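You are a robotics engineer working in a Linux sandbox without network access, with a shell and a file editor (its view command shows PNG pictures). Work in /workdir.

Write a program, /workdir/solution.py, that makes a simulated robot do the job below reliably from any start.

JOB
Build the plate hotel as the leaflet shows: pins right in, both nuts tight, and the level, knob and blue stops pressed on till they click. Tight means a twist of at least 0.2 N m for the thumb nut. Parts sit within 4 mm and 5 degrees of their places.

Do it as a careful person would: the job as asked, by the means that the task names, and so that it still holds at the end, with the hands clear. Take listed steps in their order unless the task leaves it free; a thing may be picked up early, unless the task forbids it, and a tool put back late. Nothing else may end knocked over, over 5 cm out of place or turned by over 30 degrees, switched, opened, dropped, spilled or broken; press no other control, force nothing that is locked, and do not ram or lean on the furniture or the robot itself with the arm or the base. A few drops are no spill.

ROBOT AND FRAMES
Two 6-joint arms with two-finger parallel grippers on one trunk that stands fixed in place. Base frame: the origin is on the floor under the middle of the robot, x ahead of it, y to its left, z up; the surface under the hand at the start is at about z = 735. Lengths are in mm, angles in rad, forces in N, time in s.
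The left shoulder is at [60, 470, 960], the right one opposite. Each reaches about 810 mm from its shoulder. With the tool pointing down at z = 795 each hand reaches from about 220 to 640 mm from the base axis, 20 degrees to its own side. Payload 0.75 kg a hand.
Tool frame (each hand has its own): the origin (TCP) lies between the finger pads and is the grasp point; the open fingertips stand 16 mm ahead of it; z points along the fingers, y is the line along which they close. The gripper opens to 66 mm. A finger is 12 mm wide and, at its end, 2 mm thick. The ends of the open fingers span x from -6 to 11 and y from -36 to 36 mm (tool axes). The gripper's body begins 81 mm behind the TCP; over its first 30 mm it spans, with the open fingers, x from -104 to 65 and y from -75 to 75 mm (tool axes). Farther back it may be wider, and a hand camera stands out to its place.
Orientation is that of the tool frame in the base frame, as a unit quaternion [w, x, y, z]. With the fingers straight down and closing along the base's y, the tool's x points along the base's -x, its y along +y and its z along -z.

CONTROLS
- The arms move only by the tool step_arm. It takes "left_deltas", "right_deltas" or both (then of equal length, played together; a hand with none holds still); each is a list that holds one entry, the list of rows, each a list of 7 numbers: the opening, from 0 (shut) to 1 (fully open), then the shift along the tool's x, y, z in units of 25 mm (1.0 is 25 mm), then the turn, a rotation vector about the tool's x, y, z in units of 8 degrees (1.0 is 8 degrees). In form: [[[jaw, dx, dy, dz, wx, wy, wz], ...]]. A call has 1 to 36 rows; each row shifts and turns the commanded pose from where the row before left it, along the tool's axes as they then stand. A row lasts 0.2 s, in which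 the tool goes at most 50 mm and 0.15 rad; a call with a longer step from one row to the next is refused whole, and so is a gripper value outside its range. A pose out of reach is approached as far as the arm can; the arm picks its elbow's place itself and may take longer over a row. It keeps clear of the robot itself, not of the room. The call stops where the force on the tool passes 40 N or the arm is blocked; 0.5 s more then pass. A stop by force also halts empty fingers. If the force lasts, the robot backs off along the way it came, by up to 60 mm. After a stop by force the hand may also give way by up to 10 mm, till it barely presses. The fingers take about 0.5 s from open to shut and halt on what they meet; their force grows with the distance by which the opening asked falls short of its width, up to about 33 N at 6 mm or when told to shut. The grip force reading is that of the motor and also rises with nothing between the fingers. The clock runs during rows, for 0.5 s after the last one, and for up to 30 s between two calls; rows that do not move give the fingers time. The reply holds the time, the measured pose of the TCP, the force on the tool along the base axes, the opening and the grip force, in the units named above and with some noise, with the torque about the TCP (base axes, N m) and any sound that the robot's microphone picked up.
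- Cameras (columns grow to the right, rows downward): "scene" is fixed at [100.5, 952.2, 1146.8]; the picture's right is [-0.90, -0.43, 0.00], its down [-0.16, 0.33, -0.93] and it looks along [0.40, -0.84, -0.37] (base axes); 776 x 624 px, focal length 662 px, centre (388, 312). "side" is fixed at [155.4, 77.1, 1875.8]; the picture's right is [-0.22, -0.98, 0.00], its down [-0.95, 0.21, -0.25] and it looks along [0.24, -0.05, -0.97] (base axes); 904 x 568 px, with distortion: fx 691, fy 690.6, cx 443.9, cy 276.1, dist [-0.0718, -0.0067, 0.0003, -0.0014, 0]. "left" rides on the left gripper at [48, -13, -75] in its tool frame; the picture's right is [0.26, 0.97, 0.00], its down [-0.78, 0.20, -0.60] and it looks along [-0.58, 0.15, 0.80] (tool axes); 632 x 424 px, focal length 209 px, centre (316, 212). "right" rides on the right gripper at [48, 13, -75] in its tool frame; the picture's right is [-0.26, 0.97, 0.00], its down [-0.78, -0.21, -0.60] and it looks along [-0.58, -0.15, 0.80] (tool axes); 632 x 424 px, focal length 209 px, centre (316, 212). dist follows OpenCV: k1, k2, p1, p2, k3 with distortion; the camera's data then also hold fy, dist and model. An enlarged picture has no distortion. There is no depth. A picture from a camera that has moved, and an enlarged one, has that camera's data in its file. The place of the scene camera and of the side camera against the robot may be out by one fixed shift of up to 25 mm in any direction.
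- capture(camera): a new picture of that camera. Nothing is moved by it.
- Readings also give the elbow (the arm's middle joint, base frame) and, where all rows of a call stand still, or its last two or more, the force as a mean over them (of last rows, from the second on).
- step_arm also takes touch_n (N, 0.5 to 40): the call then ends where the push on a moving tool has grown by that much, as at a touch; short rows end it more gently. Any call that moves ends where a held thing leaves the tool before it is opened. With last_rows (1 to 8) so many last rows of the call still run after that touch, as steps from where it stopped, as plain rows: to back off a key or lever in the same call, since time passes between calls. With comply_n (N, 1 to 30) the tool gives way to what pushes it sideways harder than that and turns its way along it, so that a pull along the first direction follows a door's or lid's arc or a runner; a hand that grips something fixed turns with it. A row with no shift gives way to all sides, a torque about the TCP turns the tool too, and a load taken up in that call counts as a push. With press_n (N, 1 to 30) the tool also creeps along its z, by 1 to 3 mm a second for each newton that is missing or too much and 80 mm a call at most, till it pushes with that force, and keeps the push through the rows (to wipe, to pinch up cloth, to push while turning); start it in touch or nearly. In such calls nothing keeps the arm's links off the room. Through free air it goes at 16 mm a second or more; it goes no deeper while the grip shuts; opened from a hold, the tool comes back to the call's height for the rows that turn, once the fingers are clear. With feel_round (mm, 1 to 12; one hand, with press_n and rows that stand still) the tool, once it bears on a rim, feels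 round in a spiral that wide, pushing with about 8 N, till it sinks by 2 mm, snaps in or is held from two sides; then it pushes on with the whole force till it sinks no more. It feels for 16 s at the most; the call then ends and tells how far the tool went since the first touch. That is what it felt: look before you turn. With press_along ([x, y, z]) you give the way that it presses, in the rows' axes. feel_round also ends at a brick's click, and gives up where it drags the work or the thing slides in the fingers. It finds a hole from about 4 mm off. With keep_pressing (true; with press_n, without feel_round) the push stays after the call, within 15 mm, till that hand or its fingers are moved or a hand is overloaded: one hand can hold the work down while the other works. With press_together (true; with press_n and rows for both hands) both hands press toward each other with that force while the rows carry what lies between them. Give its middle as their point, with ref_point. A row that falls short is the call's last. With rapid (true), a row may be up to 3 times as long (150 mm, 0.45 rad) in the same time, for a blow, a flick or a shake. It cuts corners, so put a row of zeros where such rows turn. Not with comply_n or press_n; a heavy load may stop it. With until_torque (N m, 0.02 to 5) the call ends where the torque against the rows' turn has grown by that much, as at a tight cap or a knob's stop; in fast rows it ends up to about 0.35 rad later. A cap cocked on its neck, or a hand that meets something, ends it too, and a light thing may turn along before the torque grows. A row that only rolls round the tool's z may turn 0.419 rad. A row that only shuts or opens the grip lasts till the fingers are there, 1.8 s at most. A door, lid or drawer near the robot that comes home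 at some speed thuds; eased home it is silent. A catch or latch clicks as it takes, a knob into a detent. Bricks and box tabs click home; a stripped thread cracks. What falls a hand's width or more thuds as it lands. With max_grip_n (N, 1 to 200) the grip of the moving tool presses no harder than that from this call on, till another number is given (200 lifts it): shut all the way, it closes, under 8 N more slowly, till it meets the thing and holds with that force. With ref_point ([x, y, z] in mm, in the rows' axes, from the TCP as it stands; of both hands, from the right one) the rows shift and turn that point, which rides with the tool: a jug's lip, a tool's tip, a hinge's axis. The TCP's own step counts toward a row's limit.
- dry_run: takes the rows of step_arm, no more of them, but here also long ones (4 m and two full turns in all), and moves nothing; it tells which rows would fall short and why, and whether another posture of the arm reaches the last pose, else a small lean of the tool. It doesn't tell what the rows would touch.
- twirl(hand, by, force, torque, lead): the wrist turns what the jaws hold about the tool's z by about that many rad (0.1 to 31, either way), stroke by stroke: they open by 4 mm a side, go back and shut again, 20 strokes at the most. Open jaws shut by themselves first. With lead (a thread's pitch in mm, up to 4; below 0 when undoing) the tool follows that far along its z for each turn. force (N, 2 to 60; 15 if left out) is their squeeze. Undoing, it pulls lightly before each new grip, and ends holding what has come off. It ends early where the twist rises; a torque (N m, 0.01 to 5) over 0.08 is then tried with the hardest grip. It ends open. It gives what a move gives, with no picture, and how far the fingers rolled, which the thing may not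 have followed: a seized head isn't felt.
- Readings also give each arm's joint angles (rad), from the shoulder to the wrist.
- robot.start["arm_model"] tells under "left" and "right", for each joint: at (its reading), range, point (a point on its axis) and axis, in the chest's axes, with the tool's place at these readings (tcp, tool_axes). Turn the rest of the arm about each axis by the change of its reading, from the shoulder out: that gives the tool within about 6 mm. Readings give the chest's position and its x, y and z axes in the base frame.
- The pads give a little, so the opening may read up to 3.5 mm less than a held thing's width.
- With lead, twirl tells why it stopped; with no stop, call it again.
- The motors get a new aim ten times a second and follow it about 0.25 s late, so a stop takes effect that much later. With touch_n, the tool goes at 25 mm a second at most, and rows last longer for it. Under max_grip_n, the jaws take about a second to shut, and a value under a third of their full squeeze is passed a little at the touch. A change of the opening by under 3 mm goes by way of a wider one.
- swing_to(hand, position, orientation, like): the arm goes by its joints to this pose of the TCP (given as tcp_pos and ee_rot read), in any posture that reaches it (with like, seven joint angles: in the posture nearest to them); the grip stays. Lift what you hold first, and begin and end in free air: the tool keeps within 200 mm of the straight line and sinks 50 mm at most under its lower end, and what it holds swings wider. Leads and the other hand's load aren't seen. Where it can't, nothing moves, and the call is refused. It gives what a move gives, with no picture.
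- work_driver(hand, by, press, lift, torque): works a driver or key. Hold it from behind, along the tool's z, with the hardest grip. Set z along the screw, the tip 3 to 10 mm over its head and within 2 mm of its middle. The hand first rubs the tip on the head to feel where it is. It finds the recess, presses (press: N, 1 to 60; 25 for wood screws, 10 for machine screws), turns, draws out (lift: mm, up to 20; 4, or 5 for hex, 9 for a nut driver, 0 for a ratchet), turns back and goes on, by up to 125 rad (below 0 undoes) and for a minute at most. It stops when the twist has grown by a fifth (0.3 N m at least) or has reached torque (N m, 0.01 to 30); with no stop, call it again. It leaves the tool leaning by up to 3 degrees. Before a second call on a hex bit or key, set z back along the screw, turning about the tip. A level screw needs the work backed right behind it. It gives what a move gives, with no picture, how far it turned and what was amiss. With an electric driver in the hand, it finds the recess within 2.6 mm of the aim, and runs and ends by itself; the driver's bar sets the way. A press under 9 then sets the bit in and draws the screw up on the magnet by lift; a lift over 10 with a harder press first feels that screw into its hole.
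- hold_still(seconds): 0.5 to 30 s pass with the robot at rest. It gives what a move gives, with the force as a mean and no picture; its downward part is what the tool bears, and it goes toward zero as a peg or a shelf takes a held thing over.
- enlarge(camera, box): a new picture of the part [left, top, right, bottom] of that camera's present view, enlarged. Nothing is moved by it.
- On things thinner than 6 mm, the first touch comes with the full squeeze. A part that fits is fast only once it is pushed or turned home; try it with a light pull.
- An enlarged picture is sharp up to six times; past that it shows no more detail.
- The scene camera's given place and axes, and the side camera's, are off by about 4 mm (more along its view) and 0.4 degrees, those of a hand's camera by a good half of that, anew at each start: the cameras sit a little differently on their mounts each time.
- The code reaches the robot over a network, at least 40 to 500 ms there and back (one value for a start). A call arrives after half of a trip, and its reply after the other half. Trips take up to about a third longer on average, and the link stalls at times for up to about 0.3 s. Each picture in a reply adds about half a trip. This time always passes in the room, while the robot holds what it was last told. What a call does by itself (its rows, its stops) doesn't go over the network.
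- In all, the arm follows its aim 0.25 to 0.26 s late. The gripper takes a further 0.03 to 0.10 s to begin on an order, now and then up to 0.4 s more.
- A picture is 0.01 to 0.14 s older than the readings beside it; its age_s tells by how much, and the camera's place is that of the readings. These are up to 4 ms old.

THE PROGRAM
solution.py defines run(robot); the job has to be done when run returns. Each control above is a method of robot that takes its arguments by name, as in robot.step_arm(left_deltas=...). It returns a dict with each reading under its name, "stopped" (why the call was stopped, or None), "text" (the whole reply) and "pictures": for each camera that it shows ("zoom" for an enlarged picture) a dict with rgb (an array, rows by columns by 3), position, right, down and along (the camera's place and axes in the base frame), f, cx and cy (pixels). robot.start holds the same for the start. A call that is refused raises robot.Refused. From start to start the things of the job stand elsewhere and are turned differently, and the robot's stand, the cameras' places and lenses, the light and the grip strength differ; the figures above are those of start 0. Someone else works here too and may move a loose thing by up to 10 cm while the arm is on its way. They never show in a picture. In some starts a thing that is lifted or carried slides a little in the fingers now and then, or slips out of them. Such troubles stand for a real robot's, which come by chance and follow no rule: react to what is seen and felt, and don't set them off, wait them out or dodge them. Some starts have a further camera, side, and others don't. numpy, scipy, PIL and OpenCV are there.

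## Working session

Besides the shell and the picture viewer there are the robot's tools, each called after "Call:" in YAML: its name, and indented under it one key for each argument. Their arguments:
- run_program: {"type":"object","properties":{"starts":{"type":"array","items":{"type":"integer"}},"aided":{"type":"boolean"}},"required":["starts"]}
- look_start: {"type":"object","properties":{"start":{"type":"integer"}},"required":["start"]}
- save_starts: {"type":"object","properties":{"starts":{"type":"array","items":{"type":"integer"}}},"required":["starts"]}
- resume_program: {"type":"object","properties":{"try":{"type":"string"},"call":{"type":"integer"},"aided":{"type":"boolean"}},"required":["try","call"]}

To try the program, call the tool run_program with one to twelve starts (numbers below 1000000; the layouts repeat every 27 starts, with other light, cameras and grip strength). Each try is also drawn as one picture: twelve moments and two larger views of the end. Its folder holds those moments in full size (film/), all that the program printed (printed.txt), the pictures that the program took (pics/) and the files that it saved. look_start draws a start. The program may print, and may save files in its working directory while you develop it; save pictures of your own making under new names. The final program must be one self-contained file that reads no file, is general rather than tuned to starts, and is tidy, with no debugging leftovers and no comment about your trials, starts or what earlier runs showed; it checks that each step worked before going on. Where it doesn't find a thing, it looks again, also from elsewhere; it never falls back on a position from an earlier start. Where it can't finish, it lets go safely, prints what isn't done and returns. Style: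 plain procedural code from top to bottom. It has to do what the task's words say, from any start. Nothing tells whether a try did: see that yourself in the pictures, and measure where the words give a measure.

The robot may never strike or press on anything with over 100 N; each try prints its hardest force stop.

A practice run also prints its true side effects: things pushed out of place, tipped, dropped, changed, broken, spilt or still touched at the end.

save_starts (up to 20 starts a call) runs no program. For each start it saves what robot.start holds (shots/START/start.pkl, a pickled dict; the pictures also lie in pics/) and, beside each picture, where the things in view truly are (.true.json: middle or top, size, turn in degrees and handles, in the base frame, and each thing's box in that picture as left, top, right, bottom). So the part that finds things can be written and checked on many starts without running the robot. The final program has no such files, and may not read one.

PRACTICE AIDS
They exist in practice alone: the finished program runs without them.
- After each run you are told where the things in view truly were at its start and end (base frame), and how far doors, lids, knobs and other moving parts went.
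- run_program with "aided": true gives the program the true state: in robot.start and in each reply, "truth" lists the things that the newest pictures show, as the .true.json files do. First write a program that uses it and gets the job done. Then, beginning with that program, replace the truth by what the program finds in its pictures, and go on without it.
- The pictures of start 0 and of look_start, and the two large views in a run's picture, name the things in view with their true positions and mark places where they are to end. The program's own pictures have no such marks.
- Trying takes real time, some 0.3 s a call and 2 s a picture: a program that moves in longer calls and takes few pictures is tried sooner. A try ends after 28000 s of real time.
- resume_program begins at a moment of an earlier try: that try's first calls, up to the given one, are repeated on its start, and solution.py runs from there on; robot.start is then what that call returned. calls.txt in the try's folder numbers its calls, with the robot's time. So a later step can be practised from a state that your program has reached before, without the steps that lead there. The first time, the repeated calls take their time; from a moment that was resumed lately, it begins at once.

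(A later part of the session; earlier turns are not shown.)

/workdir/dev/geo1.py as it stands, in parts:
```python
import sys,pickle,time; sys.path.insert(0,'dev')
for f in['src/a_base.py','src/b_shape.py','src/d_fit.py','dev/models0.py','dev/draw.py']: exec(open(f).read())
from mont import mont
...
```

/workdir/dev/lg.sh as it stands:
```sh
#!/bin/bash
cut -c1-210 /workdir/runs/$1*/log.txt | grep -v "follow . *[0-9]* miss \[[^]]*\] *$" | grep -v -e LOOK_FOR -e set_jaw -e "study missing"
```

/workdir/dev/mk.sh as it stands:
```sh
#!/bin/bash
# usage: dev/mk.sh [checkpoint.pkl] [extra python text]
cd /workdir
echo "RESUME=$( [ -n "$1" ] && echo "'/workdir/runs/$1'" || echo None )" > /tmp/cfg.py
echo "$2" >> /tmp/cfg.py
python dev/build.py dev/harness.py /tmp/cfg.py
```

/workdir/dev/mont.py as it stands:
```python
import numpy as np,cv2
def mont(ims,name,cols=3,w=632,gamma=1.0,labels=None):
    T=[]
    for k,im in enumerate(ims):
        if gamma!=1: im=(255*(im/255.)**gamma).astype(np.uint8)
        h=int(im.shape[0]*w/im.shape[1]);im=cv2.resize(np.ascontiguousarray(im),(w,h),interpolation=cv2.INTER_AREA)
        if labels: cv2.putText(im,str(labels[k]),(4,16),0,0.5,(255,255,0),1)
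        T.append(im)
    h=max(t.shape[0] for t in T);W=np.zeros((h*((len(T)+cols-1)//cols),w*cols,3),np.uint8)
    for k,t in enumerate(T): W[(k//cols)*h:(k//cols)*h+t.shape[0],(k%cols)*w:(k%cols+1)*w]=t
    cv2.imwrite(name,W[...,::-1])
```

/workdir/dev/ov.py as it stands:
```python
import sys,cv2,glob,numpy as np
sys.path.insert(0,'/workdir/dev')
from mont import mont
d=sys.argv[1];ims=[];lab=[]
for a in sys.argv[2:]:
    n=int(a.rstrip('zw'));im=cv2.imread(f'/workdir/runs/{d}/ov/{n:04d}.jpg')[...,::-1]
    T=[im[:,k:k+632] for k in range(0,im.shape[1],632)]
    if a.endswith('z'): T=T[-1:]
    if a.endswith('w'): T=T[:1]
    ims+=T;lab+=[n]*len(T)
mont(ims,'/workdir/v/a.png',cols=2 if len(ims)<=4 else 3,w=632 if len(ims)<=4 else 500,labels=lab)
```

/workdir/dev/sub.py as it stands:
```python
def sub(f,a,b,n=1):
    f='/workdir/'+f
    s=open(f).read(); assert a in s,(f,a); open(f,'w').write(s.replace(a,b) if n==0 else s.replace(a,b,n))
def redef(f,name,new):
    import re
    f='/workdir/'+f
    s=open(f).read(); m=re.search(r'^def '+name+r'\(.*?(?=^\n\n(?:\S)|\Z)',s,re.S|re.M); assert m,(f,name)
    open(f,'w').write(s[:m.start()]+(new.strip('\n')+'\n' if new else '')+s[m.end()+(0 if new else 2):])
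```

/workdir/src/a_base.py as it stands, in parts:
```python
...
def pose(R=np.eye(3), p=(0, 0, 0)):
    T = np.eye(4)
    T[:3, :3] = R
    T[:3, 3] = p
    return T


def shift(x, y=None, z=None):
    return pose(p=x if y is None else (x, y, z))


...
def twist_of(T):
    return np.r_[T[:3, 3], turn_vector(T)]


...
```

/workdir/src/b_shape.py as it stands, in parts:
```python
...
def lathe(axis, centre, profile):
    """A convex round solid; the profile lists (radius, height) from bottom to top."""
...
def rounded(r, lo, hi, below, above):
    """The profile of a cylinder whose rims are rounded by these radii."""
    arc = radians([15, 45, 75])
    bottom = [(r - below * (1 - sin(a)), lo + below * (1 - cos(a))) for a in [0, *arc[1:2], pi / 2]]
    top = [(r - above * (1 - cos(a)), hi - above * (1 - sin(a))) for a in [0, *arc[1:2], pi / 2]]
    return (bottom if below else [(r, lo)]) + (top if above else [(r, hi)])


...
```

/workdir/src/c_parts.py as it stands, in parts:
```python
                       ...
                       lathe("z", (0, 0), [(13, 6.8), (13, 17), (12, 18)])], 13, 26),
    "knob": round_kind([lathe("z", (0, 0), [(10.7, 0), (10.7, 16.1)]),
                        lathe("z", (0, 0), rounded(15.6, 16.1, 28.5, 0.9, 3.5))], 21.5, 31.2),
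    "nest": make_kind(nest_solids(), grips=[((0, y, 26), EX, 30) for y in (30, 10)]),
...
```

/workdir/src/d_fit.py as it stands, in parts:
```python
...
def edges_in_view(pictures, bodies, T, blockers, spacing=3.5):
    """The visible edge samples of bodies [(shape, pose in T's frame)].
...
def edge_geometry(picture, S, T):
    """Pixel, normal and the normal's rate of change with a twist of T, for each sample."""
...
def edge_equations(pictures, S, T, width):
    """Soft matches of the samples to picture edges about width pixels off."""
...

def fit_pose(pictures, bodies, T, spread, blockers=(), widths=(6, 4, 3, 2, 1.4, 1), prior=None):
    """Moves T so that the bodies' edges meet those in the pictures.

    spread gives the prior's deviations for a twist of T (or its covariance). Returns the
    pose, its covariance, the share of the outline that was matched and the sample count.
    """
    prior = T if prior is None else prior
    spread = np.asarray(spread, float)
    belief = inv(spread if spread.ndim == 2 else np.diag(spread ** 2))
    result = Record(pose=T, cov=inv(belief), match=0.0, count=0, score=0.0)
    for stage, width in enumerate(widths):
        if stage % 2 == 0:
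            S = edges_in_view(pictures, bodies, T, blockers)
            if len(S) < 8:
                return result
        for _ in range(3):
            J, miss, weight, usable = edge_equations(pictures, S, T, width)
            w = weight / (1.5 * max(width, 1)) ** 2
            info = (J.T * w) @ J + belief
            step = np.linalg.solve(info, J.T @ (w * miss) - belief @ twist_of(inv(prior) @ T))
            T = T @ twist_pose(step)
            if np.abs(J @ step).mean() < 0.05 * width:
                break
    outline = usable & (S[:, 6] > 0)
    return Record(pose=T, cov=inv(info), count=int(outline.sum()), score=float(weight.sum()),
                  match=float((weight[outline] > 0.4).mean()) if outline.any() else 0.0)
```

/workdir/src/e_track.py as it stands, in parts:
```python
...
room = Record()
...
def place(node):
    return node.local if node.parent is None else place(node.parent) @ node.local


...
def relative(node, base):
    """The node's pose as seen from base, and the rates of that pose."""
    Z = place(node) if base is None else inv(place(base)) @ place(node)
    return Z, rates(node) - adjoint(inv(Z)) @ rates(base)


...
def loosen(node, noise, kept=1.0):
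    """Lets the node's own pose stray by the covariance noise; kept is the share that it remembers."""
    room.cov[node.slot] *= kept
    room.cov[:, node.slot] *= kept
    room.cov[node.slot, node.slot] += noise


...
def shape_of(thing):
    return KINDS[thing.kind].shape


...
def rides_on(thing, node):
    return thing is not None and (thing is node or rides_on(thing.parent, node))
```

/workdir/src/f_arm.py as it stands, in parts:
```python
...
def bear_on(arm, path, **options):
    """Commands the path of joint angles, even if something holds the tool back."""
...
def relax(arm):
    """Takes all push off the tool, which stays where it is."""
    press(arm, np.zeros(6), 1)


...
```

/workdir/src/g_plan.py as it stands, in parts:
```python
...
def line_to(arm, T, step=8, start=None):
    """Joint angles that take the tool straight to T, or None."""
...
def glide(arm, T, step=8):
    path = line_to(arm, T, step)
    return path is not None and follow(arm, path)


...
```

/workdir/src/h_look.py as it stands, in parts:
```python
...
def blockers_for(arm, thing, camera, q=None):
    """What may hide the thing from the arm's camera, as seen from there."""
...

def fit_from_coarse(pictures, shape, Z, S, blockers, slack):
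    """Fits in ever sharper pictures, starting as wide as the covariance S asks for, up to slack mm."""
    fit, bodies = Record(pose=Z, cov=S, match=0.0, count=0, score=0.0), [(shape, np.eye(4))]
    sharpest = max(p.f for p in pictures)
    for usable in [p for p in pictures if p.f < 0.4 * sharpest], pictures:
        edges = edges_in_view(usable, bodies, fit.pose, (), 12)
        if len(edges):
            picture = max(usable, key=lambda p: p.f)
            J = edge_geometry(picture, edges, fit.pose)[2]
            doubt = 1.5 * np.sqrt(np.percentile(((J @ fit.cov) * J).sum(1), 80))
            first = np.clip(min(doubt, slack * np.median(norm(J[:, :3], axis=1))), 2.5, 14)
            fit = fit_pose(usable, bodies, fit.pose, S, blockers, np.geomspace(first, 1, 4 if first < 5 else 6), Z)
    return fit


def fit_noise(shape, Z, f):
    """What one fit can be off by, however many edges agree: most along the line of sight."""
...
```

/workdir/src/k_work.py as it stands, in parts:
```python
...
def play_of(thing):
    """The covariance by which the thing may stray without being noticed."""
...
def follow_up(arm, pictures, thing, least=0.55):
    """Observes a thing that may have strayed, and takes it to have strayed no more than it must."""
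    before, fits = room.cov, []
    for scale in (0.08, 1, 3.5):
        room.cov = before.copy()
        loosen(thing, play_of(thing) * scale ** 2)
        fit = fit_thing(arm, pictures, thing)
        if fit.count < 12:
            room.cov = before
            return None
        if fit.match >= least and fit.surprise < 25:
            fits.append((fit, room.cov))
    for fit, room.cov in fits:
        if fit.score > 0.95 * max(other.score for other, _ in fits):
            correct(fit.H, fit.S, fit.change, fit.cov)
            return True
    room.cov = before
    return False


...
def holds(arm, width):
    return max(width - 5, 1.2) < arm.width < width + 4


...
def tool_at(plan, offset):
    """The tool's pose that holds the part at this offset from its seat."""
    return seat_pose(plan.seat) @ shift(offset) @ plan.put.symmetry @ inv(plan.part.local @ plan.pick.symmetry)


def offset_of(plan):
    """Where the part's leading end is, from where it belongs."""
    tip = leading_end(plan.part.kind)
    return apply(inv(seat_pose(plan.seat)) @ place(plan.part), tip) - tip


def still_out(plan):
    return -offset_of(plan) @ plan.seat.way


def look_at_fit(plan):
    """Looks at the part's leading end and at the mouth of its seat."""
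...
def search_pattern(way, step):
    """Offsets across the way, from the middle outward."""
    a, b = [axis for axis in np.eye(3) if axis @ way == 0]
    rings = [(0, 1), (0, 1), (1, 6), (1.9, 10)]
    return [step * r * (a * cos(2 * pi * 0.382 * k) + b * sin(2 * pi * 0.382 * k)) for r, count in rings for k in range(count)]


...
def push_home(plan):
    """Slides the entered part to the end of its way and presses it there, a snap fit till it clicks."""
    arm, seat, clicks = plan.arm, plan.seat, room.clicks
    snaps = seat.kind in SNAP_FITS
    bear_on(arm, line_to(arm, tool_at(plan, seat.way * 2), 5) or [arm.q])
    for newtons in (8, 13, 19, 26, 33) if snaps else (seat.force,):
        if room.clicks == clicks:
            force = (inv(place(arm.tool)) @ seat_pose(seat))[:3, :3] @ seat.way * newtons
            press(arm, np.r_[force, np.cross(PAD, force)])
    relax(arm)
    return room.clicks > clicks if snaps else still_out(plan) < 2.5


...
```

View /workdir/v/a.png

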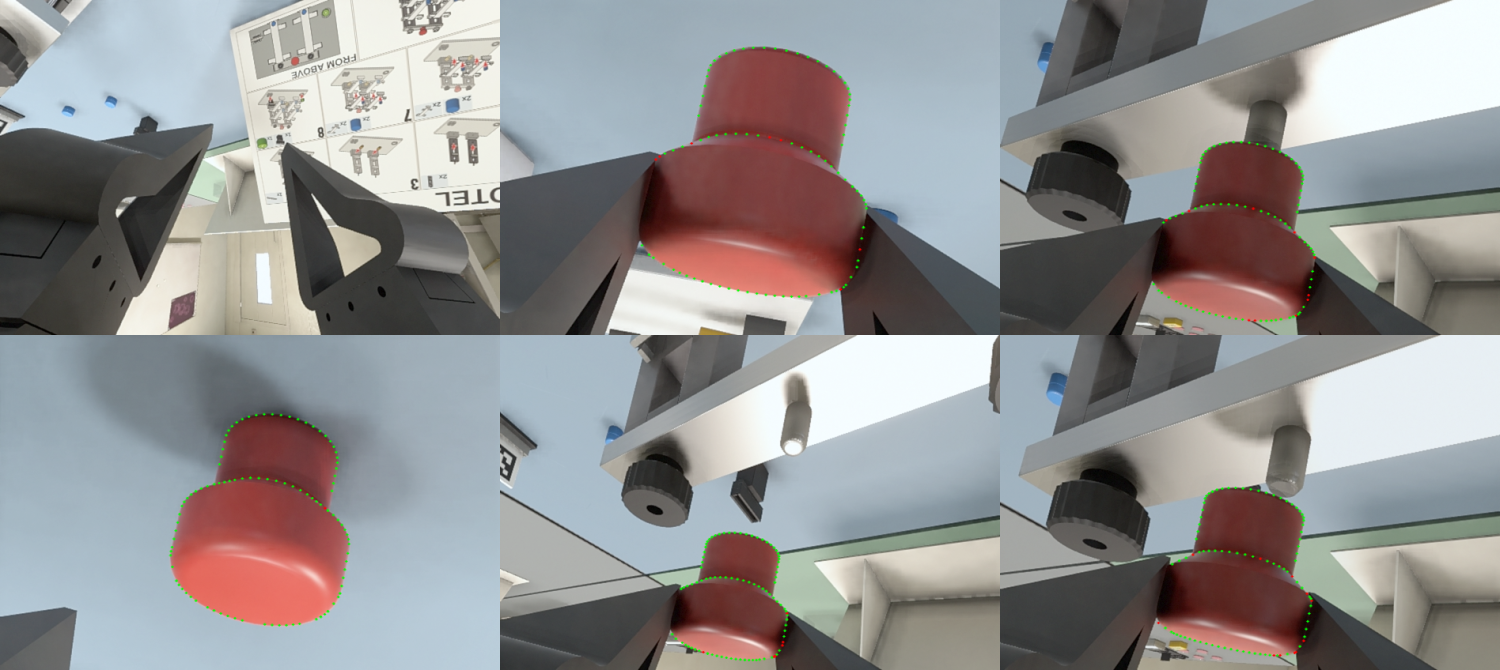

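```bash
cd /workdir; python - <<'E'
exec(open('/workdir/dev/sub.py').read())
sub('src/c_parts.py','''[lathe("z", (0, 0), [(10.7, 0), (10.7, 16.1)]),
                        lathe("z", (0, 0), rounded(15.6, 16.1, 28.5, 0.9, 3.5))], 21.5, 31.2)''','''[lathe("z", (0, 0), [(10.6, 0), (10.6, 12.5)]),
                        lathe("z", (0, 0), [(10.6, 12.5)] + rounded(15.6, 16.7, 28.3, 0, 3.4))], 21.5, 31.2)''')
sub('src/d_fit.py','''def fit_pose(''','''def slide_to_fit(picture, shape, T, blockers, reach=12):
    """T slid along one of its own axes to where most of the shape's edges meet the picture's."""
    S = edges_in_view([picture], [(shape, np.eye(4))], T, blockers, 2.5)
    S = S[::len(S) // 250 + 1]
    slides = np.vstack([np.outer(np.arange(-reach, reach, 0.6), axis) for axis in np.eye(3)])
    if len(S) < 8:
        return T
    weight = edge_equations([picture], (S + np.pad(slides, ((0, 0), (0, 6)))[:, None]).reshape(-1, 9), T, 1)[2]
    return T @ shift(slides[weight.reshape(len(slides), -1).sum(1).argmax()])


def fit_pose(''')
redef('src/h_look.py','fit_from_coarse','''
def fit_from_coarse(pictures, shape, start, Z, S, blockers, slack):
    """Fits in ever sharper pictures, as wide at first as the prior (Z, S) asks for, up to slack mm."""
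    fit, bodies = Record(pose=start, cov=S, match=0.0, count=0, score=0.0), [(shape, np.eye(4))]
    sharpest = max(p.f for p in pictures)
    for usable in [p for p in pictures if p.f < 0.4 * sharpest], pictures:
        edges = edges_in_view(usable, bodies, fit.pose, (), 12)
        if len(edges):
            picture = max(usable, key=lambda p: p.f)
            J = edge_geometry(picture, edges, fit.pose)[2]
            doubt = 1.5 * np.sqrt(np.percentile(((J @ fit.cov) * J).sum(1), 80))
            first = np.clip(min(doubt, slack * np.median(norm(J[:, :3], axis=1))), 2.5, 14)
            fit = fit_pose(usable, bodies, fit.pose, S, blockers, np.geomspace(first, 1, 4 if first < 5 else 6), Z)
    return fit
''')
redef('src/h_look.py','fit_thing','''
def fit_thing(arm, pictures, thing, slack=10, thorough=False):
    """Fits the thing to the pictures, near where it is believed to be."""
    shape, blockers = shape_of(thing), blockers_for(arm, thing, place(arm.camera))
    Z, H = relative(thing, arm.camera)
    S = H @ room.cov @ H.T + fit_noise(shape, Z, max(p.f for p in pictures))
    fit = fit_from_coarse(pictures, shape, Z, Z, S, blockers, slack)
    for _ in range(2 * thorough):
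        start = slide_to_fit(pictures[0], shape, fit.pose, blockers) if fit.match < 0.92 else fit.pose
        if norm(start[:3, 3] - fit.pose[:3, 3]) < 1:
            break
        fit = max(fit, fit_from_coarse(pictures, shape, start, Z, S, blockers, 1.2), key=lambda fit: fit.score)
    fit.H, fit.S, fit.change = H, S, twist_of(inv(Z) @ fit.pose)
    fit.surprise = fit.change @ inv(S) @ fit.change
    return fit
''')
sub('src/k_work.py','''        loosen(thing, play_of(thing) * scale ** 2)
        fit = fit_thing(arm, pictures, thing)
''','''        for loose in [t for t in room.things if rides_on(thing, t)]:
            loosen(loose, play_of(loose) * scale ** 2)
        fit = fit_thing(arm, pictures, thing, thorough=scale > 1)
''')
redef('src/k_work.py','enter','''
def sink_to(plan, aside, height):
    """Brings the part down to this height over the mouth in short steps, so that no joint turns back."""
    seat = plan.seat
    for _ in range(7):
        above = still_out(plan) - seat.depth
        across = norm(np.cross(offset_of(plan) - aside, seat.way))
        if above < height + 1 and across < 0.7:
            break
        goal = max(min(above - 0.3, max(height, 0.55 * above)), 0.8)
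        glide(plan.arm, tool_at(plan, aside - seat.way * (seat.depth + goal)))


def enter(plan):
    """Brings the part's leading end into the mouth of its seat."""
    arm, seat = plan.arm, plan.seat
    for aside in search_pattern(seat.way, 1.2):
        glide(arm, tool_at(plan, aside - seat.way * (seat.depth + 11)))
        look_at_fit(plan)
        sink_to(plan, aside, 3)
        path = line_to(arm, tool_at(plan, aside - seat.way * (seat.depth - 7)), 2.5)
        if path is None or not holds(arm, plan.width):
            return False
        bear_on(arm, path)
        if still_out(plan) < seat.depth - 3:
            return True
        relax(arm)
    return False
''')
sub('src/k_work.py','(8, 13, 19, 26, 33)','(8, 13, 18, 23, 27)')
E
dev/mk.sh 022_start3/ck_524.pkl "DUMP=('nest','stop','post','level')"
```

```text
1884 lines
```

Call:
resume_program:
  try: "022_start3"
  call: 524

```text
start 3: the program ran to its end; ended at 1286 s after 371 calls; force stops 0; side effects: none; picture: runs/025_start3/film.png
truly, at the start (base frame, mm): hotel foot middle [455.0, -30.0, 762.0], turned -90.0 degrees; slotted upright middle [485.0, 281.0, 747.0], turned 6.0 degrees; locking pin middle [278.0, 101.0, 743.0], turned -68.0 degrees; plate nest middle [334.0, 262.0, 755.0], turned -82.0 degrees; plate nest middle [365.0, 478.0, 755.0], turned 88.0 degrees; slotted upright middle [478.0, -333.0, 747.0], turned 178.0 degrees; locking pin middle [270.0, -159.0, 743.0], turned -100.0 degrees; plate nest middle [324.0, -268.0, 755.0], turned -100.0 degrees; plate nest middle [344.0, -476.0, 755.0], turned -36.0 degrees; tie bar middle [272.0, -45.0, 746.0], turned -109.0 degrees; target post middle [743.0, -216.0, 764.0], turned -5.0 degrees; camera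 target middle [568.0, -467.0, 771.0], turned -13.0 degrees; thumb nut middle [621.0, 176.0, 744.0], turned -64.0 degrees; plate stop middle [574.0, 201.0, 744.0], turned -4.0 degrees; plate stop middle [565.0, 267.0, 744.0], turned -21.0 degrees; thumb nut middle [590.0, -247.0, 744.0], turned 53.0 degrees
truly, at the end (base frame, mm): hotel foot middle [456.0, -23.0, 762.0], turned -90.0 degrees; slotted upright middle [524.0, 37.0, 853.0], turned -90.0 degrees; locking pin middle [514.0, 37.0, 768.0], turned -90.0 degrees; plate nest middle [436.0, 36.0, 886.0], turned -90.0 degrees; plate nest middle [437.0, 37.0, 816.0], turned -90.0 degrees; slotted upright middle [525.0, -83.0, 853.0], turned -90.0 degrees; locking pin middle [514.0, -82.0, 768.0], turned -90.0 degrees; plate nest middle [435.0, -85.0, 884.0], turned -88.0 degrees; plate nest middle [438.0, -83.0, 816.0], turned -90.0 degrees; tie bar middle [528.0, -23.0, 945.0], turned 90.0 degrees; target post middle [743.0, -216.0, 764.0], turned -5.0 degrees; camera target middle [568.0, -467.0, 771.0], turned -13.0 degrees; thumb nut middle [527.0, 37.0, 953.0], turned -130.0 degrees; plate stop middle [574.0, 201.0, 744.0], turned -4.0 degrees; plate stop middle [362.0, 36.0, 833.0], turned -54.0 degrees; thumb nut middle [528.0, -83.0, 953.0], turned 3.0 degrees
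Not done: upper nests and the steps after it.
calls 895 t 1286 built 14
```

```bash
cd /workdir; dev/lg.sh 025 | grep -v "follow [lr] " | cut -c1-170 | head -150
```

```text
[524 0]  RESUME DIFFERS left [-0.08 -0.14  0.28  0.22 -0.27 -0.41]
[524 0]  RESUME DIFFERS right [-0.03  0.07 -0.05  0.03 -0.02 -0.07]
[524 0]  CHECKPOINT 524 knob
[524 0]  PLAN knob@[541. 436.] left -> [543. -38. 944.] | pick lean 45 az -105 cam low c 0.4+0.0 | put lean 45 az -48 cam low c 0.3+0.0 | total 0.9 0.1s
[527 879]   see knob True moved [1.9 0.2 2.1] 3.6 n 98 0.98/70/10 0.99/71/8 1.00/72/7
[533 886]   see knob True moved [-0.1  0.   0.1] 0.2 n 92 0.96/64/1 0.95/64/1 0.96/64/0
[533 886]  TAKE True
[536 891]   see knob True moved [-0.1  0.   0. ] 0.1 n 92 0.92/63/0 0.91/63/0 0.90/63/0
[536 891]   see bar True moved [ 2.8  7.5 -0.8] 1.5 n 114 0.64/86/22 0.91/108/12 0.91/109/2
[539 893]    see knob True moved [-0.  0. -0.] 0.0 n 92 0.89/61/0 0.90/62/0 0.89/63/0
[539 893]    see bar True moved [-0.3  0.6  0.3] 0.4 n 138 0.95/141/1 0.95/141/0 0.95/141/0
[545 900]    bear_on True w 30.3 off [ 0.1  1.  13.6] rot [-0.   0.9 -0. ] w 30.3 F [ 7. -6.  4.] Mz 0.01
[546 901]    relax None w 30.3 off [ 0.2  1.1 13.8] rot [-0.   0.9 -0. ] w 30.3 F [ 2. -1. -0.] Mz 0.0
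[549 902]    see knob True moved [-0.  0. -0.] 0.0 n 92 0.89/61/0 0.89/61/0 0.89/61/0
[549 902]    see bar True moved [ 0.1 -0.   0.2] 0.0 n 136 0.96/139/0 0.95/139/0 0.95/139/0
[553 907]    bear_on True w 30.3 off [ 0.7 -0.2 13.3] rot [0.1 0.9 0. ] w 30.3 F [ 7. -7.  2.] Mz -0.02
[554 908]    relax None w 30.3 off [ 0.9 -0.1 13.5] rot [0.1 0.9 0. ] w 30.3 F [ 1. -2. -2.] Mz -0.03
[557 909]    see knob True moved [-0. -0. -0.] 0.1 n 92 0.92/62/0 0.92/62/0 0.92/62/0
[557 909]    see bar True moved [ 0.2  0.3 -0. ] 0.0 n 135 0.99/140/0 0.99/140/0 0.99/140/0
[561 914]    bear_on True w 30.3 off [ 2.   1.2 13.6] rot [-0.2  0.9  0. ] w 30.3 F [ 2. -2.  7.] Mz -0.03
[562 915]    relax None w 30.3 off [ 2.2  1.4 13.5] rot [-0.1  1.   0.1] w 30.3 F [ 5. -5.  0.] Mz 0.01
[565 916]    see knob True moved [-0.  0. -0.] 0.1 n 92 0.91/62/0 0.92/63/0 0.90/62/0
[565 916]    see bar True moved [ 0.1 -0.  -0.1] 0.0 n 138 0.97/141/0 0.98/142/0 0.97/141/0
[570 922]    bear_on True w 30.3 off [-0.5  0.8 13.5] rot [-0.2  0.7  0. ] w 30.3 F [ 4. -3.  1.] Mz 0.0
[571 923]    relax None w 30.3 off [-0.7  0.4 13.6] rot [-0.2  0.5  0.1] w 30.3 F [-3.  3. -3.] Mz 0.03
[574 924]    see knob True moved [-0.  0. -0.] 0.1 n 92 0.93/63/0 0.92/62/0 0.92/62/0
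[574 924]    see bar True moved [-0.3  0.3 -0.1] 0.0 n 139 0.96/142/1 0.95/142/0 0.95/142/0
[581 932]    bear_on True w 30.2 off [ 3.3 -0.3 13.9] rot [ 0.2  1.2 -0.1] w 30.2 F [-1.  1.  6.] Mz 0.01
[582 933]    relax None w 30.3 off [ 4.2 -0.2 14. ] rot [ 0.4  1.3 -0.1] w 30.3 F [-2.  2. -1.] Mz 0.02
[585 934]    see knob True moved [-0.  0.  0.] 0.2 n 90 0.91/61/0 0.91/61/0 0.91/61/0
[585 934]    see bar True moved [0.4 0.2 0. ] 0.0 n 134 0.96/136/1 0.96/136/0 0.96/136/0
[588 938]    bear_on True w 29.9 off [ 1.6  4.  13.3] rot [0.1 1.3 0.4] w 29.9 F [ 4. -3.  8.] Mz -0.03
[589 940]    relax None w 29.9 off [ 2.   4.2 13.1] rot [0.  1.5 0.3] w 29.9 F [ 5. -5.  2.] Mz -0.01
[592 941]    see knob True moved [-0.2  0.2  0.1] 6.5 n 87 0.54/35/3 0.92/59/4 0.95/44/0
[592 941]    see bar True moved [-0.1 -0.2 -0.1] 0.0 n 136 0.97/140/0 0.96/139/0 0.96/138/0
[596 946]    bear_on True w 29.9 off [-0.2  1.3 13.4] rot [-0.   1.2  0.2] w 29.9 F [ 1. -0.  8.] Mz 0.0
[597 947]    relax None w 29.9 off [ 0.1  1.2 13.3] rot [0.2 1.1 0.3] w 29.9 F [0. 0. 1.] Mz 0.0
[600 948]    see knob True moved [-0.  0. -0.] 0.7 n 85 0.92/58/2 0.91/58/0 0.91/58/0
[600 948]    see bar True moved [ 0.3  0.7 -0.1] 0.1 n 133 0.95/136/1 0.95/136/0 0.95/137/0
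[603 952]    bear_on True w 29.9 off [ 2.3  0.7 13.8] rot [-0.4  1.  -0.3] w 29.9 F [ 0. -1.  7.] Mz -0.01
[604 953]    relax None w 29.9 off [ 2.2  0.5 13.6] rot [-0.5  0.8 -0.2] w 29.9 F [-1.  2. -1.] Mz 0.0
[607 954]    see knob True moved [-0.  0. -0.] 0.4 n 85 0.93/58/1 0.91/57/0 0.89/57/0
[607 954]    see bar True moved [0.1 0.1 0. ] 0.1 n 130 0.97/137/0 0.97/137/0 0.97/137/0
[613 962]    bear_on True w 29.9 off [ 4.   1.6 13.6] rot [-0.1  1.  -0.1] w 29.9 F [ 0. -0.  6.] Mz 0.03
[614 962]    relax None w 29.9 off [ 4.2  1.3 13.4] rot [-0.4  0.8 -0.5] w 29.9 F [-4.  3. -1.] Mz 0.02
[617 964]    see knob True moved [-0.  0.  0.] 0.5 n 86 0.86/55/2 0.88/57/0 0.94/43/0
[617 964]    see bar True moved [ 0.1  0.3 -0.2] 0.0 n 134 0.95/136/0 0.95/137/0 0.95/137/0
[621 969]    bear_on True w 29.9 off [-0.3  3.2 13.5] rot [-0.   1.1 -0.1] w 29.9 F [-2.  2.  4.] Mz 0.01
[622 970]    relax None w 29.9 off [ 0.1  3.4 13.3] rot [-0.1  1.2 -0. ] w 29.9 F [ 4. -4.  1.] Mz -0.02
[625 971]    see knob True moved [ 0.1 -0.1 -0.1] 3.0 n 87 0.77/48/3 0.95/46/1 0.93/58/0
[625 971]    see bar True moved [ 0.3  0.  -0.1] 0.1 n 135 0.95/138/0 0.95/138/0 0.95/138/0
[631 978]    bear_on True w 29.9 off [ 1.3 -0.7 13.6] rot [0.1 1.1 0.1] w 29.9 F [-3.  2.  4.] Mz 0.01
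[632 979]    relax None w 29.9 off [ 1.5 -0.5 13.6] rot [0.2 1.2 0. ] w 29.9 F [-1.  0. -0.] Mz -0.01
[635 980]    see knob True moved [-0.1  0.1  0. ] 0.2 n 65 0.92/45/0 0.94/44/0 0.94/43/0
[635 980]    see bar True moved [0.3 0.1 0.1] 0.1 n 127 0.93/129/1 0.94/132/0 0.69/108/12
[638 984]    bear_on True w 29.9 off [ 3.3  2.7 13.5] rot [-0.   0.7 -0.2] w 29.9 F [ 1. -1.  5.] Mz -0.04
[639 985]    relax None w 29.9 off [ 3.2  2.9 13.6] rot [-0.3  0.5 -0.2] w 29.9 F [-2.  4. -2.] Mz 0.0
[642 986]    see knob True moved [ 0.1 -0.1 -0.1] 0.4 n 65 0.92/45/0 0.95/58/0 0.94/45/0
[642 986]    see bar True moved [-0.2  0.4 -0.2] 0.1 n 132 0.94/135/0 0.95/136/0 0.94/135/0
[647 992]    bear_on True w 29.9 off [-1.2  1.9 13.6] rot [0.2 0.9 0.3] w 29.9 F [-1.  0.  5.] Mz 0.01
[648 993]    relax None w 29.9 off [-0.9  2.  13.5] rot [0.2 1.  0.1] w 29.9 F [-1.  0. -1.] Mz -0.05
[651 994]    see knob True moved [-0.2  0.2  0.1] 0.8 n 64 0.95/46/1 0.99/61/0 0.99/60/0
[651 994]    see bar True moved [ 0.7 -0.1 -0.2] 0.1 n 131 0.94/130/0 0.92/129/1 0.92/129/0
[655 1000]    bear_on True w 29.9 off [ 2.5  1.6 13.7] rot [-0.4  1.2 -0.2] w 29.9 F [1. 0. 6.] Mz -0.02
[656 1001]    relax None w 29.9 off [ 3.   1.6 13.7] rot [-0.4  1.3 -0.3] w 29.9 F [ 2. -2. -0.] Mz -0.02
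[659 1002]    see knob True moved [-0.1  0.1  0. ] 0.3 n 84 0.99/62/0 0.98/62/0 0.99/62/0
[659 1002]    see bar True moved [ 0.2 -0.   0.1] 0.1 n 129 0.91/131/0 0.87/123/14 0.86/123/2
[667 1011]    bear_on True w 29.9 off [ 0.6  3.3 13.7] rot [0.  1.  0.1] w 29.9 F [-0.  1.  5.] Mz -0.03
[668 1012]    relax None w 29.9 off [ 0.8  3.4 13.5] rot [0.1 1.  0.1] w 29.9 F [ 0.  1. -0.] Mz 0.03
[671 1013]    see knob True moved [-0.  0.  0.] 0.2 n 85 0.98/62/0 0.96/61/0 0.95/60/0
[671 1013]    see bar True moved [-0.5  0.5  0.3] 0.3 n 134 0.93/138/9 0.93/141/1 0.93/141/0
[677 1020]    bear_on True w 29.9 off [-1.2 -1.   6.9] rot [-0.1  0.1 -0. ] w 29.9 F [-2.  3.  1.] Mz -0.02
[677 1020]   ENTER True
[678 1021]    bear_on True w 29.9 off [-0.4 -0.   2.6] rot [ 0.3  0.1 -0.1] w 29.9 F [-6.  6.  4.] Mz -0.02
[679 1022]        reply step_arm None ['heard: snap']
[679 1022]    press True w 29.9 off [-1.7 -0.4  1.8] rot [ 0.  -0.2 -0.2] w 29.9 F [-6.  8. 13.] Mz 0.0
[680 1023]    relax None w 29.9 off [-1.5 -1.   1.4] rot [ 0.1 -0.5 -0.2] w 29.9 F [-1.  1.  1.] Mz 0.01
[680 1023]   PUSH_HOME True
[684 1026]   see knob True moved [-0.   1.2  0.6] 0.1 n 98 0.89/63/9 0.90/66/3 0.89/65/0
[684 1026]  FIT True
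[684 1026]  CHECKPOINT 684 nest
[684 1026]  PLAN nest@[388. 477.] left -> [451.  29. 799.] | pick lean 30 az 177 cam top c 0.2+0.0 | put lean 30 az 0 cam top c 0.1+0.0 | total 0.7 0.3s
[687 1032]   see nest True moved [ 1.9 -4.6  1.3] 0.2 n 397 0.88/335/11 0.89/338/7 0.89/339/3
[692 1038]   see nest True moved [-0.  -0.1 -0. ] 0.4 n 351 0.89/293/1 0.89/293/0 0.89/292/0
[692 1038]  TAKE True
[695 1045]   see nest True moved [ 0.1 -0.  -0.1] 0.2 n 349 0.89/277/1 0.89/279/0 0.89/280/0
[695 1045]   see upright True moved [-0.9 -1.8  0.1] 0.9 n 84 0.80/66/4 0.87/69/2 0.88/69/1
[698 1047]    see nest True moved [0. 0. 0.] 0.1 n 335 0.90/277/0 0.89/277/0 0.89/277/0
[698 1047]    see upright True moved [ 0.5 -0.1  0.4] 0.5 n 78 0.94/65/3 0.94/65/0 0.94/65/0
[701 1052]    bear_on True w 29.6 off [-0.4 -0.2 16.7] rot [-0.1  0.   0.1] w 29.6 F [-2.  0.  0.] Mz 0.04
[701 1052]   ENTER True
[702 1053]    bear_on True w 29.6 off [ 0.8 -0.3  3. ] rot [-0.1 -0.2  0.3] w 29.6 F [-3.  3.  5.] Mz 0.11
[703 1054]    press True w 29.6 off [-0.7 -0.7  1.5] rot [-0.3  0.   0.2] w 29.6 F [-1.  3.  1.] Mz -0.27
[704 1056]    relax None w 29.6 off [-0.4 -0.8  1.8] rot [-0.4  0.   0.3] w 29.6 F [-1.  1. -4.] Mz -0.2
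[704 1056]   PUSH_HOME True
[708 1059]   see nest True moved [-0.2  0.8 -1.1] 1.2 n 407 0.90/333/4 0.90/330/2 0.90/325/0
[708 1059]  FIT True
[708 1059]  CHECKPOINT 708 nest
[708 1059]  PLAN nest@[ 346. -480.] right -> [451. -89. 799.] | pick lean 30 az 52 cam top c 0.4+0.0 | put lean 30 az -2 cam top c 0.1+0.0 | total 0.9 0.2s
[712 1070]   see nest True moved [-0.  -1.8  1.1] 0.2 n 403 0.92/334/3 0.92/334/2 0.92/335/1
[717 1077]   see nest True moved [-0.3 -0.1  0.4] 0.4 n 347 0.91/284/2 0.92/284/1 0.92/285/0
[717 1077]  TAKE True
[721 1088]   see nest True moved [-0.1 -0.   0.2] 0.1 n 340 0.87/274/1 0.88/275/0 0.88/273/0
[721 1088]   see upright True moved [-0.6  1.  -0.6] 0.7 n 69 0.91/55/6 1.00/57/2 0.96/55/1
[724 1090]    see nest True moved [-0. -0.  0.] 0.0 n 323 0.86/265/0 0.87/265/0 0.87/266/0
[724 1090]    see upright True moved [ 0.1 -0.3  0.5] 0.1 n 59 0.95/46/2 0.95/46/1 0.87/48/0
[732 1099]    bear_on True w 29.3 off [-1.4 -0.5 20.7] rot [ 0.2  0.5 -0.3] w 29.3 F [-8. -3.  6.] Mz -0.2
[733 1100]    relax None w 29.3 off [-1.4 -0.8 20.7] rot [ 0.2  0.7 -0.5] w 29.3 F [-4. -2. -0.] Mz 0.03
[736 1102]    see nest True moved [-0. -0. -0.] 0.0 n 322 0.86/264/0 0.86/263/0 0.86/264/0
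[736 1102]    see upright True moved [ 0.2 -0.1  0.4] 0.1 n 59 0.97/47/1 0.95/45/0 0.96/46/0
[744 1110]    bear_on True w 29.3 off [-1.6 -0.7 20.6] rot [ 0.3  0.4 -0.2] w 29.3 F [-12.  -5.   8.] Mz -0.21
[745 1112]    relax None w 29.3 off [-1.5 -1.  20.9] rot [0.3 0.  0. ] w 29.3 F [-5.  1. -3.] Mz 0.02
[748 1113]    see nest True moved [ 0. -0. -0.] 0.0 n 324 0.87/265/0 0.87/263/0 0.87/264/0
[748 1113]    see upright True moved [-0.   0.1  0. ] 0.1 n 55 0.91/41/0 0.93/42/0 0.91/41/0
[756 1122]    bear_on True w 29.3 off [-0.  -0.4 19.7] rot [0.4 0.2 0. ] w 29.3 F [-9. -1.  4.] Mz -0.21
[757 1123]    relax None w 29.3 off [ 0.  -0.6 19.7] rot [0.4 0.1 0.1] w 29.3 F [-6.  2. -3.] Mz 0.07
[760 1124]    see nest True moved [-0.1 -0.   0.3] 0.6 n 335 0.82/264/5 0.84/263/0 0.84/263/0
[760 1124]    see upright True moved [ 0.3 -0.2  0.2] 0.1 n 54 0.94/41/1 0.96/41/0 0.96/41/0
[768 1133]    bear_on True w 29.3 off [-3.7 -0.3 22.2] rot [ 0.3  0.2 -0. ] w 29.3 F [-20.  -7.  11.] Mz -0.23
[769 1134]    relax None w 29.3 off [-3.4 -0.  23.9] rot [ 0.3 -0.1 -0. ] w 29.3 F [-11.  -3.  -4.] Mz 0.09
[772 1135]    see nest True moved [-0.3 -0.   0.6] 1.0 n 326 0.89/269/15 0.89/266/0 0.88/262/0
[772 1135]    see upright True moved [ 0.3  0.1 -0.1] 0.1 n 58 0.95/44/1 0.95/44/0 0.95/44/0
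[780 1144]    bear_on True w 29.3 off [ 0.7 -0.4 16.3] rot [0.2 0.1 0. ] w 29.3 F [-7.  2.  4.] Mz -0.18
[780 1144]   ENTER True
[781 1146]    bear_on True w 29.3 off [ 0.6 -0.5  1.2] rot [0.3 0.  0. ] w 29.3 F [-14.  -4.   8.] Mz -0.13
[782 1147]    press True w 29.3 off [ 0.5 -0.8  0.8] rot [ 0.3  0.1 -0. ] w 29.3 F [-8.  3.  7.] Mz -0.07
[783 1148]    relax None w 29.3 off [ 0.6 -0.8  0.9] rot [0.3 0.1 0. ] w 29.3 F [-9. -0.  2.] Mz -0.08
[783 1148]   PUSH_HOME True
[787 1152]   see nest True moved [-1.3  0.5 -2.6] 2.5 n 399 0.81/361/19 0.82/361/6 0.83/365/1
[787 1152]  FIT True
[787 1152]  CHECKPOINT 787 stop
[787 1152]  PLAN stop@[584. 260.] left -> [376.  34. 828.] | pick lean 0 az -33 cam top c 0.0+0.0 | put lean 0 az 56 cam top c 0.0+0.4 | total 0.7 2.0s
[791 1163]   see stop True moved [-0.5 -0.3 -0.1] 1.4 n 57 1.00/41/0 1.00/40/0 1.00/41/0
[797 1169]   see stop True moved [-0.4 -0.  -0.7] 0.2 n 35 1.00/26/1 1.00/26/1 1.00/23/0
[797 1169]  TAKE True
[800 1172]   see stop True moved [-0.1  0.  -0.1] 0.1 n 35 1.00/26/0 1.00/26/0 1.00/27/0
[800 1172]   see nest True moved [-1.4 -0.2 -2.5] 2.0 n 227 0.81/166/15 0.89/178/3 0.88/178/0
[803 1174]    see stop True moved [-0.  0. -0.] 0.1 n 35 1.00/27/0 1.00/27/0 1.00/27/0
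[803 1174]    see nest True moved [0.1 0.2 0.1] 0.1 n 201 0.93/166/0 0.91/166/0 0.91/166/0
[806 1179]    bear_on True w 16.9 off [ 0.1 -0.   2.4] rot [-0.  -0.1 -0. ] w 16.9 F [ 0. -1.  2.] Mz 0.01
[806 1179]   ENTER True
[807 1180]        reply step_arm None ['heard: snap']
[807 1180]    bear_on True w 16.9 off [ 0.4  0.1 -0. ] rot [ 0.1  0.  -0. ] w 16.9 F [-0.  1.  5.] Mz 0.04
[808 1181]    relax None w 16.9 off [ 0.5 -0.  -0.4] rot [ 0.1  0.  -0.1] w 16.9 F [-1.  1.  3.] Mz 0.02
[808 1181]   PUSH_HOME True
[812 1184]   see stop True moved [-0.2 -0.1  0.4] 0.6 n 53 0.94/37/2 0.94/38/1 0.98/37/0
[812 1184]  FIT True
[812 1184]  CHECKPOINT 812 stop
[812 1184]  PLAN stop@[ 640. -349.] right -> [374. -88. 824.] | pick lean 8 az 30 cam low c 0.0+0.0 | put lean 9 az 64 cam low c 0.0+0.6 | total 0.9 0.9s
[816 1193]   see stop True moved [-1.3 -0.1 -0. ] 6.2 n 55 0.98/39/2 1.00/38/1 1.00/40/1
```

```bash
cd /workdir; dev/lg.sh 025 | sed -n '/^\[724/,/^\[733/p' | cut -c1-170; echo; dev/lg.sh 025 | sed -n '/^\[816/,$p' | cut -c1-170 | head -120
```

```text
[724 1090]    see nest True moved [-0. -0.  0.] 0.0 n 323 0.86/265/0 0.87/265/0 0.87/266/0
[724 1090]    see upright True moved [ 0.1 -0.3  0.5] 0.1 n 59 0.95/46/2 0.95/46/1 0.87/48/0
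[725 1092]     follow r  1 miss [-0.9  1.2  0.2] off [-1.2 -1.  27.6] rot [-0.  0.  0.] w 29.3 F [-1. -1.  0.] Mz 0.0
[726 1093]     follow r  1 miss [-0.9  1.5 -0.3] off [-1.5 -0.9 24.8] rot [ 0.1 -0.   0.1] w 29.3 F [-2. -0.  1.] Mz -0.08
[727 1094]     follow r  1 miss [-0.9  0.5 -2.1] off [-1.  -1.1 22.1] rot [-0.3  0.2  0.4] w 29.3 F [ 0.  3. -4.] Mz 0.03
[728 1095]     follow r  1 miss [-0.9  0.3  0.9] off [-0.2 -0.9 23.4] rot [-0.1 -0.1 -0. ] w 29.3 F [-4. -4. -1.] Mz 0.07
[729 1096]     follow r  1 miss [-1.1  0.4 -1. ] off [-0.4 -1.  22.2] rot [0.2 0.  0. ] w 29.3 F [-2.  0.  0.] Mz -0.15
[730 1097]     follow r  1 miss [-1.   0.6 -0.3] off [-0.4 -1.  22.2] rot [-0.  -0.3  0. ] w 29.3 F [-6. -5. -2.] Mz 0.06
[731 1098]     follow r  1 miss [-0.9  0.7 -0.4] off [-0.7 -1.  22. ] rot [-0.1 -0.1  0.1] w 29.3 F [ 1.  5. -4.] Mz -0.03
[732 1099]    bear_on True w 29.3 off [-1.4 -0.5 20.7] rot [ 0.2  0.5 -0.3] w 29.3 F [-8. -3.  6.] Mz -0.2
[733 1100]    relax None w 29.3 off [-1.4 -0.8 20.7] rot [ 0.2  0.7 -0.5] w 29.3 F [-4. -2. -0.] Mz 0.03

[816 1193]   see stop True moved [-1.3 -0.1 -0. ] 6.2 n 55 0.98/39/2 1.00/38/1 1.00/40/1
[822 1199]   see stop True moved [0.4 0.2 0.1] 0.1 n 30 0.93/21/1 1.00/22/0 1.00/21/0
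[822 1199]  TAKE True
[823 1204]    follow r  19 miss [-0.1  0.1  1.4] off [-0.3 -0.3 39.4] rot [-0.2  0.4  0.1] w 16.3 F [0. 0. 1.] Mz 0.0
[825 1204]   see stop True moved [-0. -0.  0.] 0.1 n 30 1.00/23/0 1.00/23/0 1.00/22/0
[825 1204]   see nest True moved [-0.4  1.   0.6] 0.3 n 252 0.84/220/1 0.86/216/1 0.86/216/0
[826 1206]     follow r  3 miss [ 0.7 -0.4  0.6] off [ 0.5  0.6 21.6] rot [-0.  -0.4  0. ] w 16.3 F [0. 1. 2.] Mz -0.01
[828 1206]    see stop True moved [ 0.  0. -0.] 0.0 n 30 1.00/23/0 1.00/23/0 1.00/23/0
[828 1206]    see nest True moved [-0.   0.1 -0.1] 0.0 n 215 0.87/226/0 0.87/231/0 0.86/232/0
[829 1208]     follow r  1 miss [ 0.1  0.5 -0.9] off [-0.7  0.1 15.2] rot [ 0.2  0.3 -0.1] w 16.3 F [1. 1. 1.] Mz 0.02
[830 1209]     follow r  1 miss [-0.6 -0.   0.3] off [ 0.1 -0.6 13.3] rot [-0.1 -0.   0. ] w 16.3 F [-2. -4.  1.] Mz 0.04
[831 1211]    bear_on True w 16.3 off [ 0.2 -0.3  3.1] rot [-0.2 -0.1  0. ] w 16.3 F [-0.  1.  2.] Mz 0.02
[831 1211]   ENTER True
[832 1212]        reply step_arm None ['heard: snap']
[832 1212]    bear_on True w 16.3 off [-0.2 -0.5 -0.3] rot [-0.  -0.2  0.1] w 16.3 F [-0. -0.  4.] Mz -0.05
[833 1213]    relax None w 16.3 off [ 0.1 -0.4  0.5] rot [-0.  -0.4  0.1] w 16.3 F [-0. -1. -1.] Mz -0.05
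[833 1213]   PUSH_HOME True
[837 1216]   see stop True moved [ 0.4 -0.1  0.3] 0.6 n 55 0.96/39/2 0.98/40/1 0.98/41/0
[837 1216]  FIT True
[837 1216]  CHECKPOINT 837 nest
[837 1216]  PLAN nest@[352. 260.] left -> [449.  32. 868.] | pick lean 23 az 8 cam top c 0.2+0.0 | put lean 23 az -1 cam top c 0.0+0.0 | total 0.7 0.3s
[841 1224]   see nest True moved [ 0.9 -0.5  1.4] 0.2 n 401 0.87/334/5 0.87/334/4 0.88/335/4
[846 1230]   see nest True moved [0.4 0.1 0.2] 0.3 n 345 0.87/277/1 0.88/278/1 0.88/278/0
[846 1230]  TAKE True
[847 1234]    follow l  12 miss [-5.  -1.  -0.5] off [  1.2 -29.8  29.5] rot [-0.3  0.5 -0.2] w 29.6 F [-4.  5. -2.] Mz 0.03
[849 1234]   see nest True moved [ 0.  -0.  -0.1] 0.1 n 345 0.83/265/1 0.86/266/0 0.84/266/0
[849 1234]   see upright True moved [-1.  -0.5 -1.4] 0.6 n 107 0.85/88/3 0.86/88/2 0.86/88/0
[850 1236]     follow l  4 miss [ 0.5 -0.3 -0.4] off [ 0.6  0.5 32.3] rot [-0.  -0.5  0.1] w 29.6 F [-8.  7. -2.] Mz -0.02
[852 1236]    see nest True moved [-0. -0.  0.] 0.1 n 345 0.80/254/0 0.81/255/0 0.82/255/0
[852 1236]    see upright True moved [ 0.2 -0.2  0. ] 0.0 n 27 0.74/15/0 0.74/15/0 0.67/15/0
[853 1238]     follow l  1 miss [ 0.2 -0.3  3.3] off [ 0.6  0.3 31.3] rot [ 0.2 -0.3 -0.1] w 29.6 F [-3.  2. -0.] Mz 0.05
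[854 1239]     follow l  1 miss [-0.5  0.  -2.5] off [-0.1 -0.3 24.8] rot [ 0.3  0.3 -0. ] w 29.6 F [ 1. -1.  0.] Mz 0.02
[855 1240]    bear_on True w 29.6 off [ 0.3 -0.5 15.6] rot [-0.2  0.  -0.1] w 29.6 F [-0. -0.  0.] Mz 0.02
[855 1240]   ENTER True
[856 1242]    bear_on True w 29.6 off [0.4 0.3 0.9] rot [ 0.1 -0.1  0.1] w 29.6 F [-1. -1.  7.] Mz 0.11
[857 1244]    press True w 29.6 off [ 0.3 -0.1  0.5] rot [-0.1 -0.2  0.1] w 29.6 F [-2.  1.  5.] Mz -0.12
[858 1244]    relax None w 29.6 off [-0.2 -0.8  0. ] rot [-0.4 -0.2  0.2] w 29.6 F [ 2. -3. -2.] Mz -0.04
[858 1244]   PUSH_HOME True
[862 1248]   see nest True moved [ 0.   0.2 -1.2] 1.2 n 342 0.90/324/4 0.90/326/3 0.90/326/1
[862 1248]  FIT True
[862 1248]  CHECKPOINT 862 nest
[862 1248]  PLAN nest@[ 330. -271.] right -> [450. -88. 870.] | pick lean 0 az 114 cam top c 0.0+0.0 | put lean 0 az 178 cam top c 0.1+0.0 | total 0.9 0.2s
[866 1256]   see nest True moved [0.9 1.1 0.5] 0.1 n 282 0.93/258/2 0.93/258/2 0.93/257/1
[874 1264]   see nest True moved [-0.1  0.   0.4] 0.2 n 172 0.91/148/1 0.92/149/0 0.91/149/0
[874 1264]  TAKE True
[875 1268]    follow r  11 miss [ 0.5 -1.8  1.1] off [  1.7 -24.3  31.3] rot [ 0.2  0.1 -0.1] w 29.5 F [-6. -5. -3.] Mz 0.01
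[877 1268]   see nest True moved [-0.  0. -0.] 0.1 n 171 0.94/140/0 0.94/140/0 0.94/142/0
[877 1268]   see upright True moved [-2.4  0.2 -1.7] 0.2 n 27 0.96/21/6 1.00/22/2 1.00/22/0
[878 1270]     follow r  3 miss [-0.8 -0.9 -1.8] off [ 1.2 -0.9 31. ] rot [ 0.  -0.1 -0.1] w 29.5 F [-7. -7. -4.] Mz 0.0
[880 1270]    see nest True moved [-0. -0. -0.] 0.0 n 170 0.91/139/0 0.92/141/0 0.92/141/0
[880 1270]    see upright True moved [0.7 1.7 0.3] 3.3 n 15 0.73/9/0 0.69/8/1 0.86/11/1
[881 1272]     follow r  1 miss [-0.9  2.6 -0.9] off [-2.9 -1.2 25.4] rot [-0.3 -0.2  0.4] w 29.5 F [ 5.  7. -1.] Mz 0.0
[882 1273]     follow r  1 miss [-1.   1.1  0.5] off [-1.1 -0.9 25.4] rot [ 0.1  0.2 -0.1] w 29.5 F [ 5.  8. -2.] Mz 0.0
[883 1274]     follow r  1 miss [-0.9  1.   0.4] off [-1.  -0.8 25.3] rot [ 0.1  0.2 -0.1] w 29.5 F [-2.  0. -0.] Mz -0.07
[884 1275]     follow r  1 miss [-1.   0.8  0.6] off [-1.1 -1.2 25.1] rot [-0.2 -0.1  0.3] w 29.5 F [-7. -4. -1.] Mz -0.07
[885 1276]     follow r  1 miss [-1.1  0.4 -1.5] off [-0.5 -1.2 23.2] rot [-0.1 -0.1  0.1] w 29.5 F [ 5.  7. -1.] Mz 0.02
[886 1277]     follow r  1 miss [-0.8  0.6 -0.7] off [-0.4 -0.8 22.2] rot [-0.   0.1 -0.2] w 29.5 F [-2.  2.  1.] Mz -0.02
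[887 1278]     follow r  1 miss [-0.8 -0.3  0.1] off [ 0.3 -1.  22.3] rot [-0.3 -0.3  0.1] w 29.5 F [-8. -6. -3.] Mz -0.05
[888 1279]    bear_on True w 29.5 off [-0.4  0.4 15.6] rot [ 0.1  0.2 -0.3] w 29.5 F [-4. -0.  3.] Mz -0.15
[888 1279]   ENTER True
[889 1281]    bear_on True w 29.5 off [-0.6 -1.1  3.1] rot [ 0.1  0.5 -0.7] w 29.5 F [-6. -1.  4.] Mz -0.27
[890 1282]    press True w 29.5 off [-0.6 -1.8  1.7] rot [ 0.   0.4 -0.7] w 29.5 F [-6. -3.  1.] Mz -0.08
[891 1283]    relax None w 29.5 off [-0.8 -1.8  1.8] rot [ 0.   0.6 -0.9] w 29.5 F [-0.  2. -0.] Mz -0.12
[891 1283]   PUSH_HOME True
[895 1286]   see nest False moved [-0.  0. -0.] 0.0 n 187 0.49/84/6 0.49/83/7 0.92/150/41
[895 1286]  FIT False
[895 1286]  CHECKPOINT 895 end
```

```bash
cd /workdir; python dev/ov.py 025_start3 724 880 895; ls runs/025_start3/film
```

```text
00_873s.png
01_919s.png
02_919s.png
03_969s.png
04_1020s.png
05_1074s.png
06_1074s.png
07_1130s.png
08_1193s.png
09_1256s.png
10_1256s.png
11_1286s.png
```

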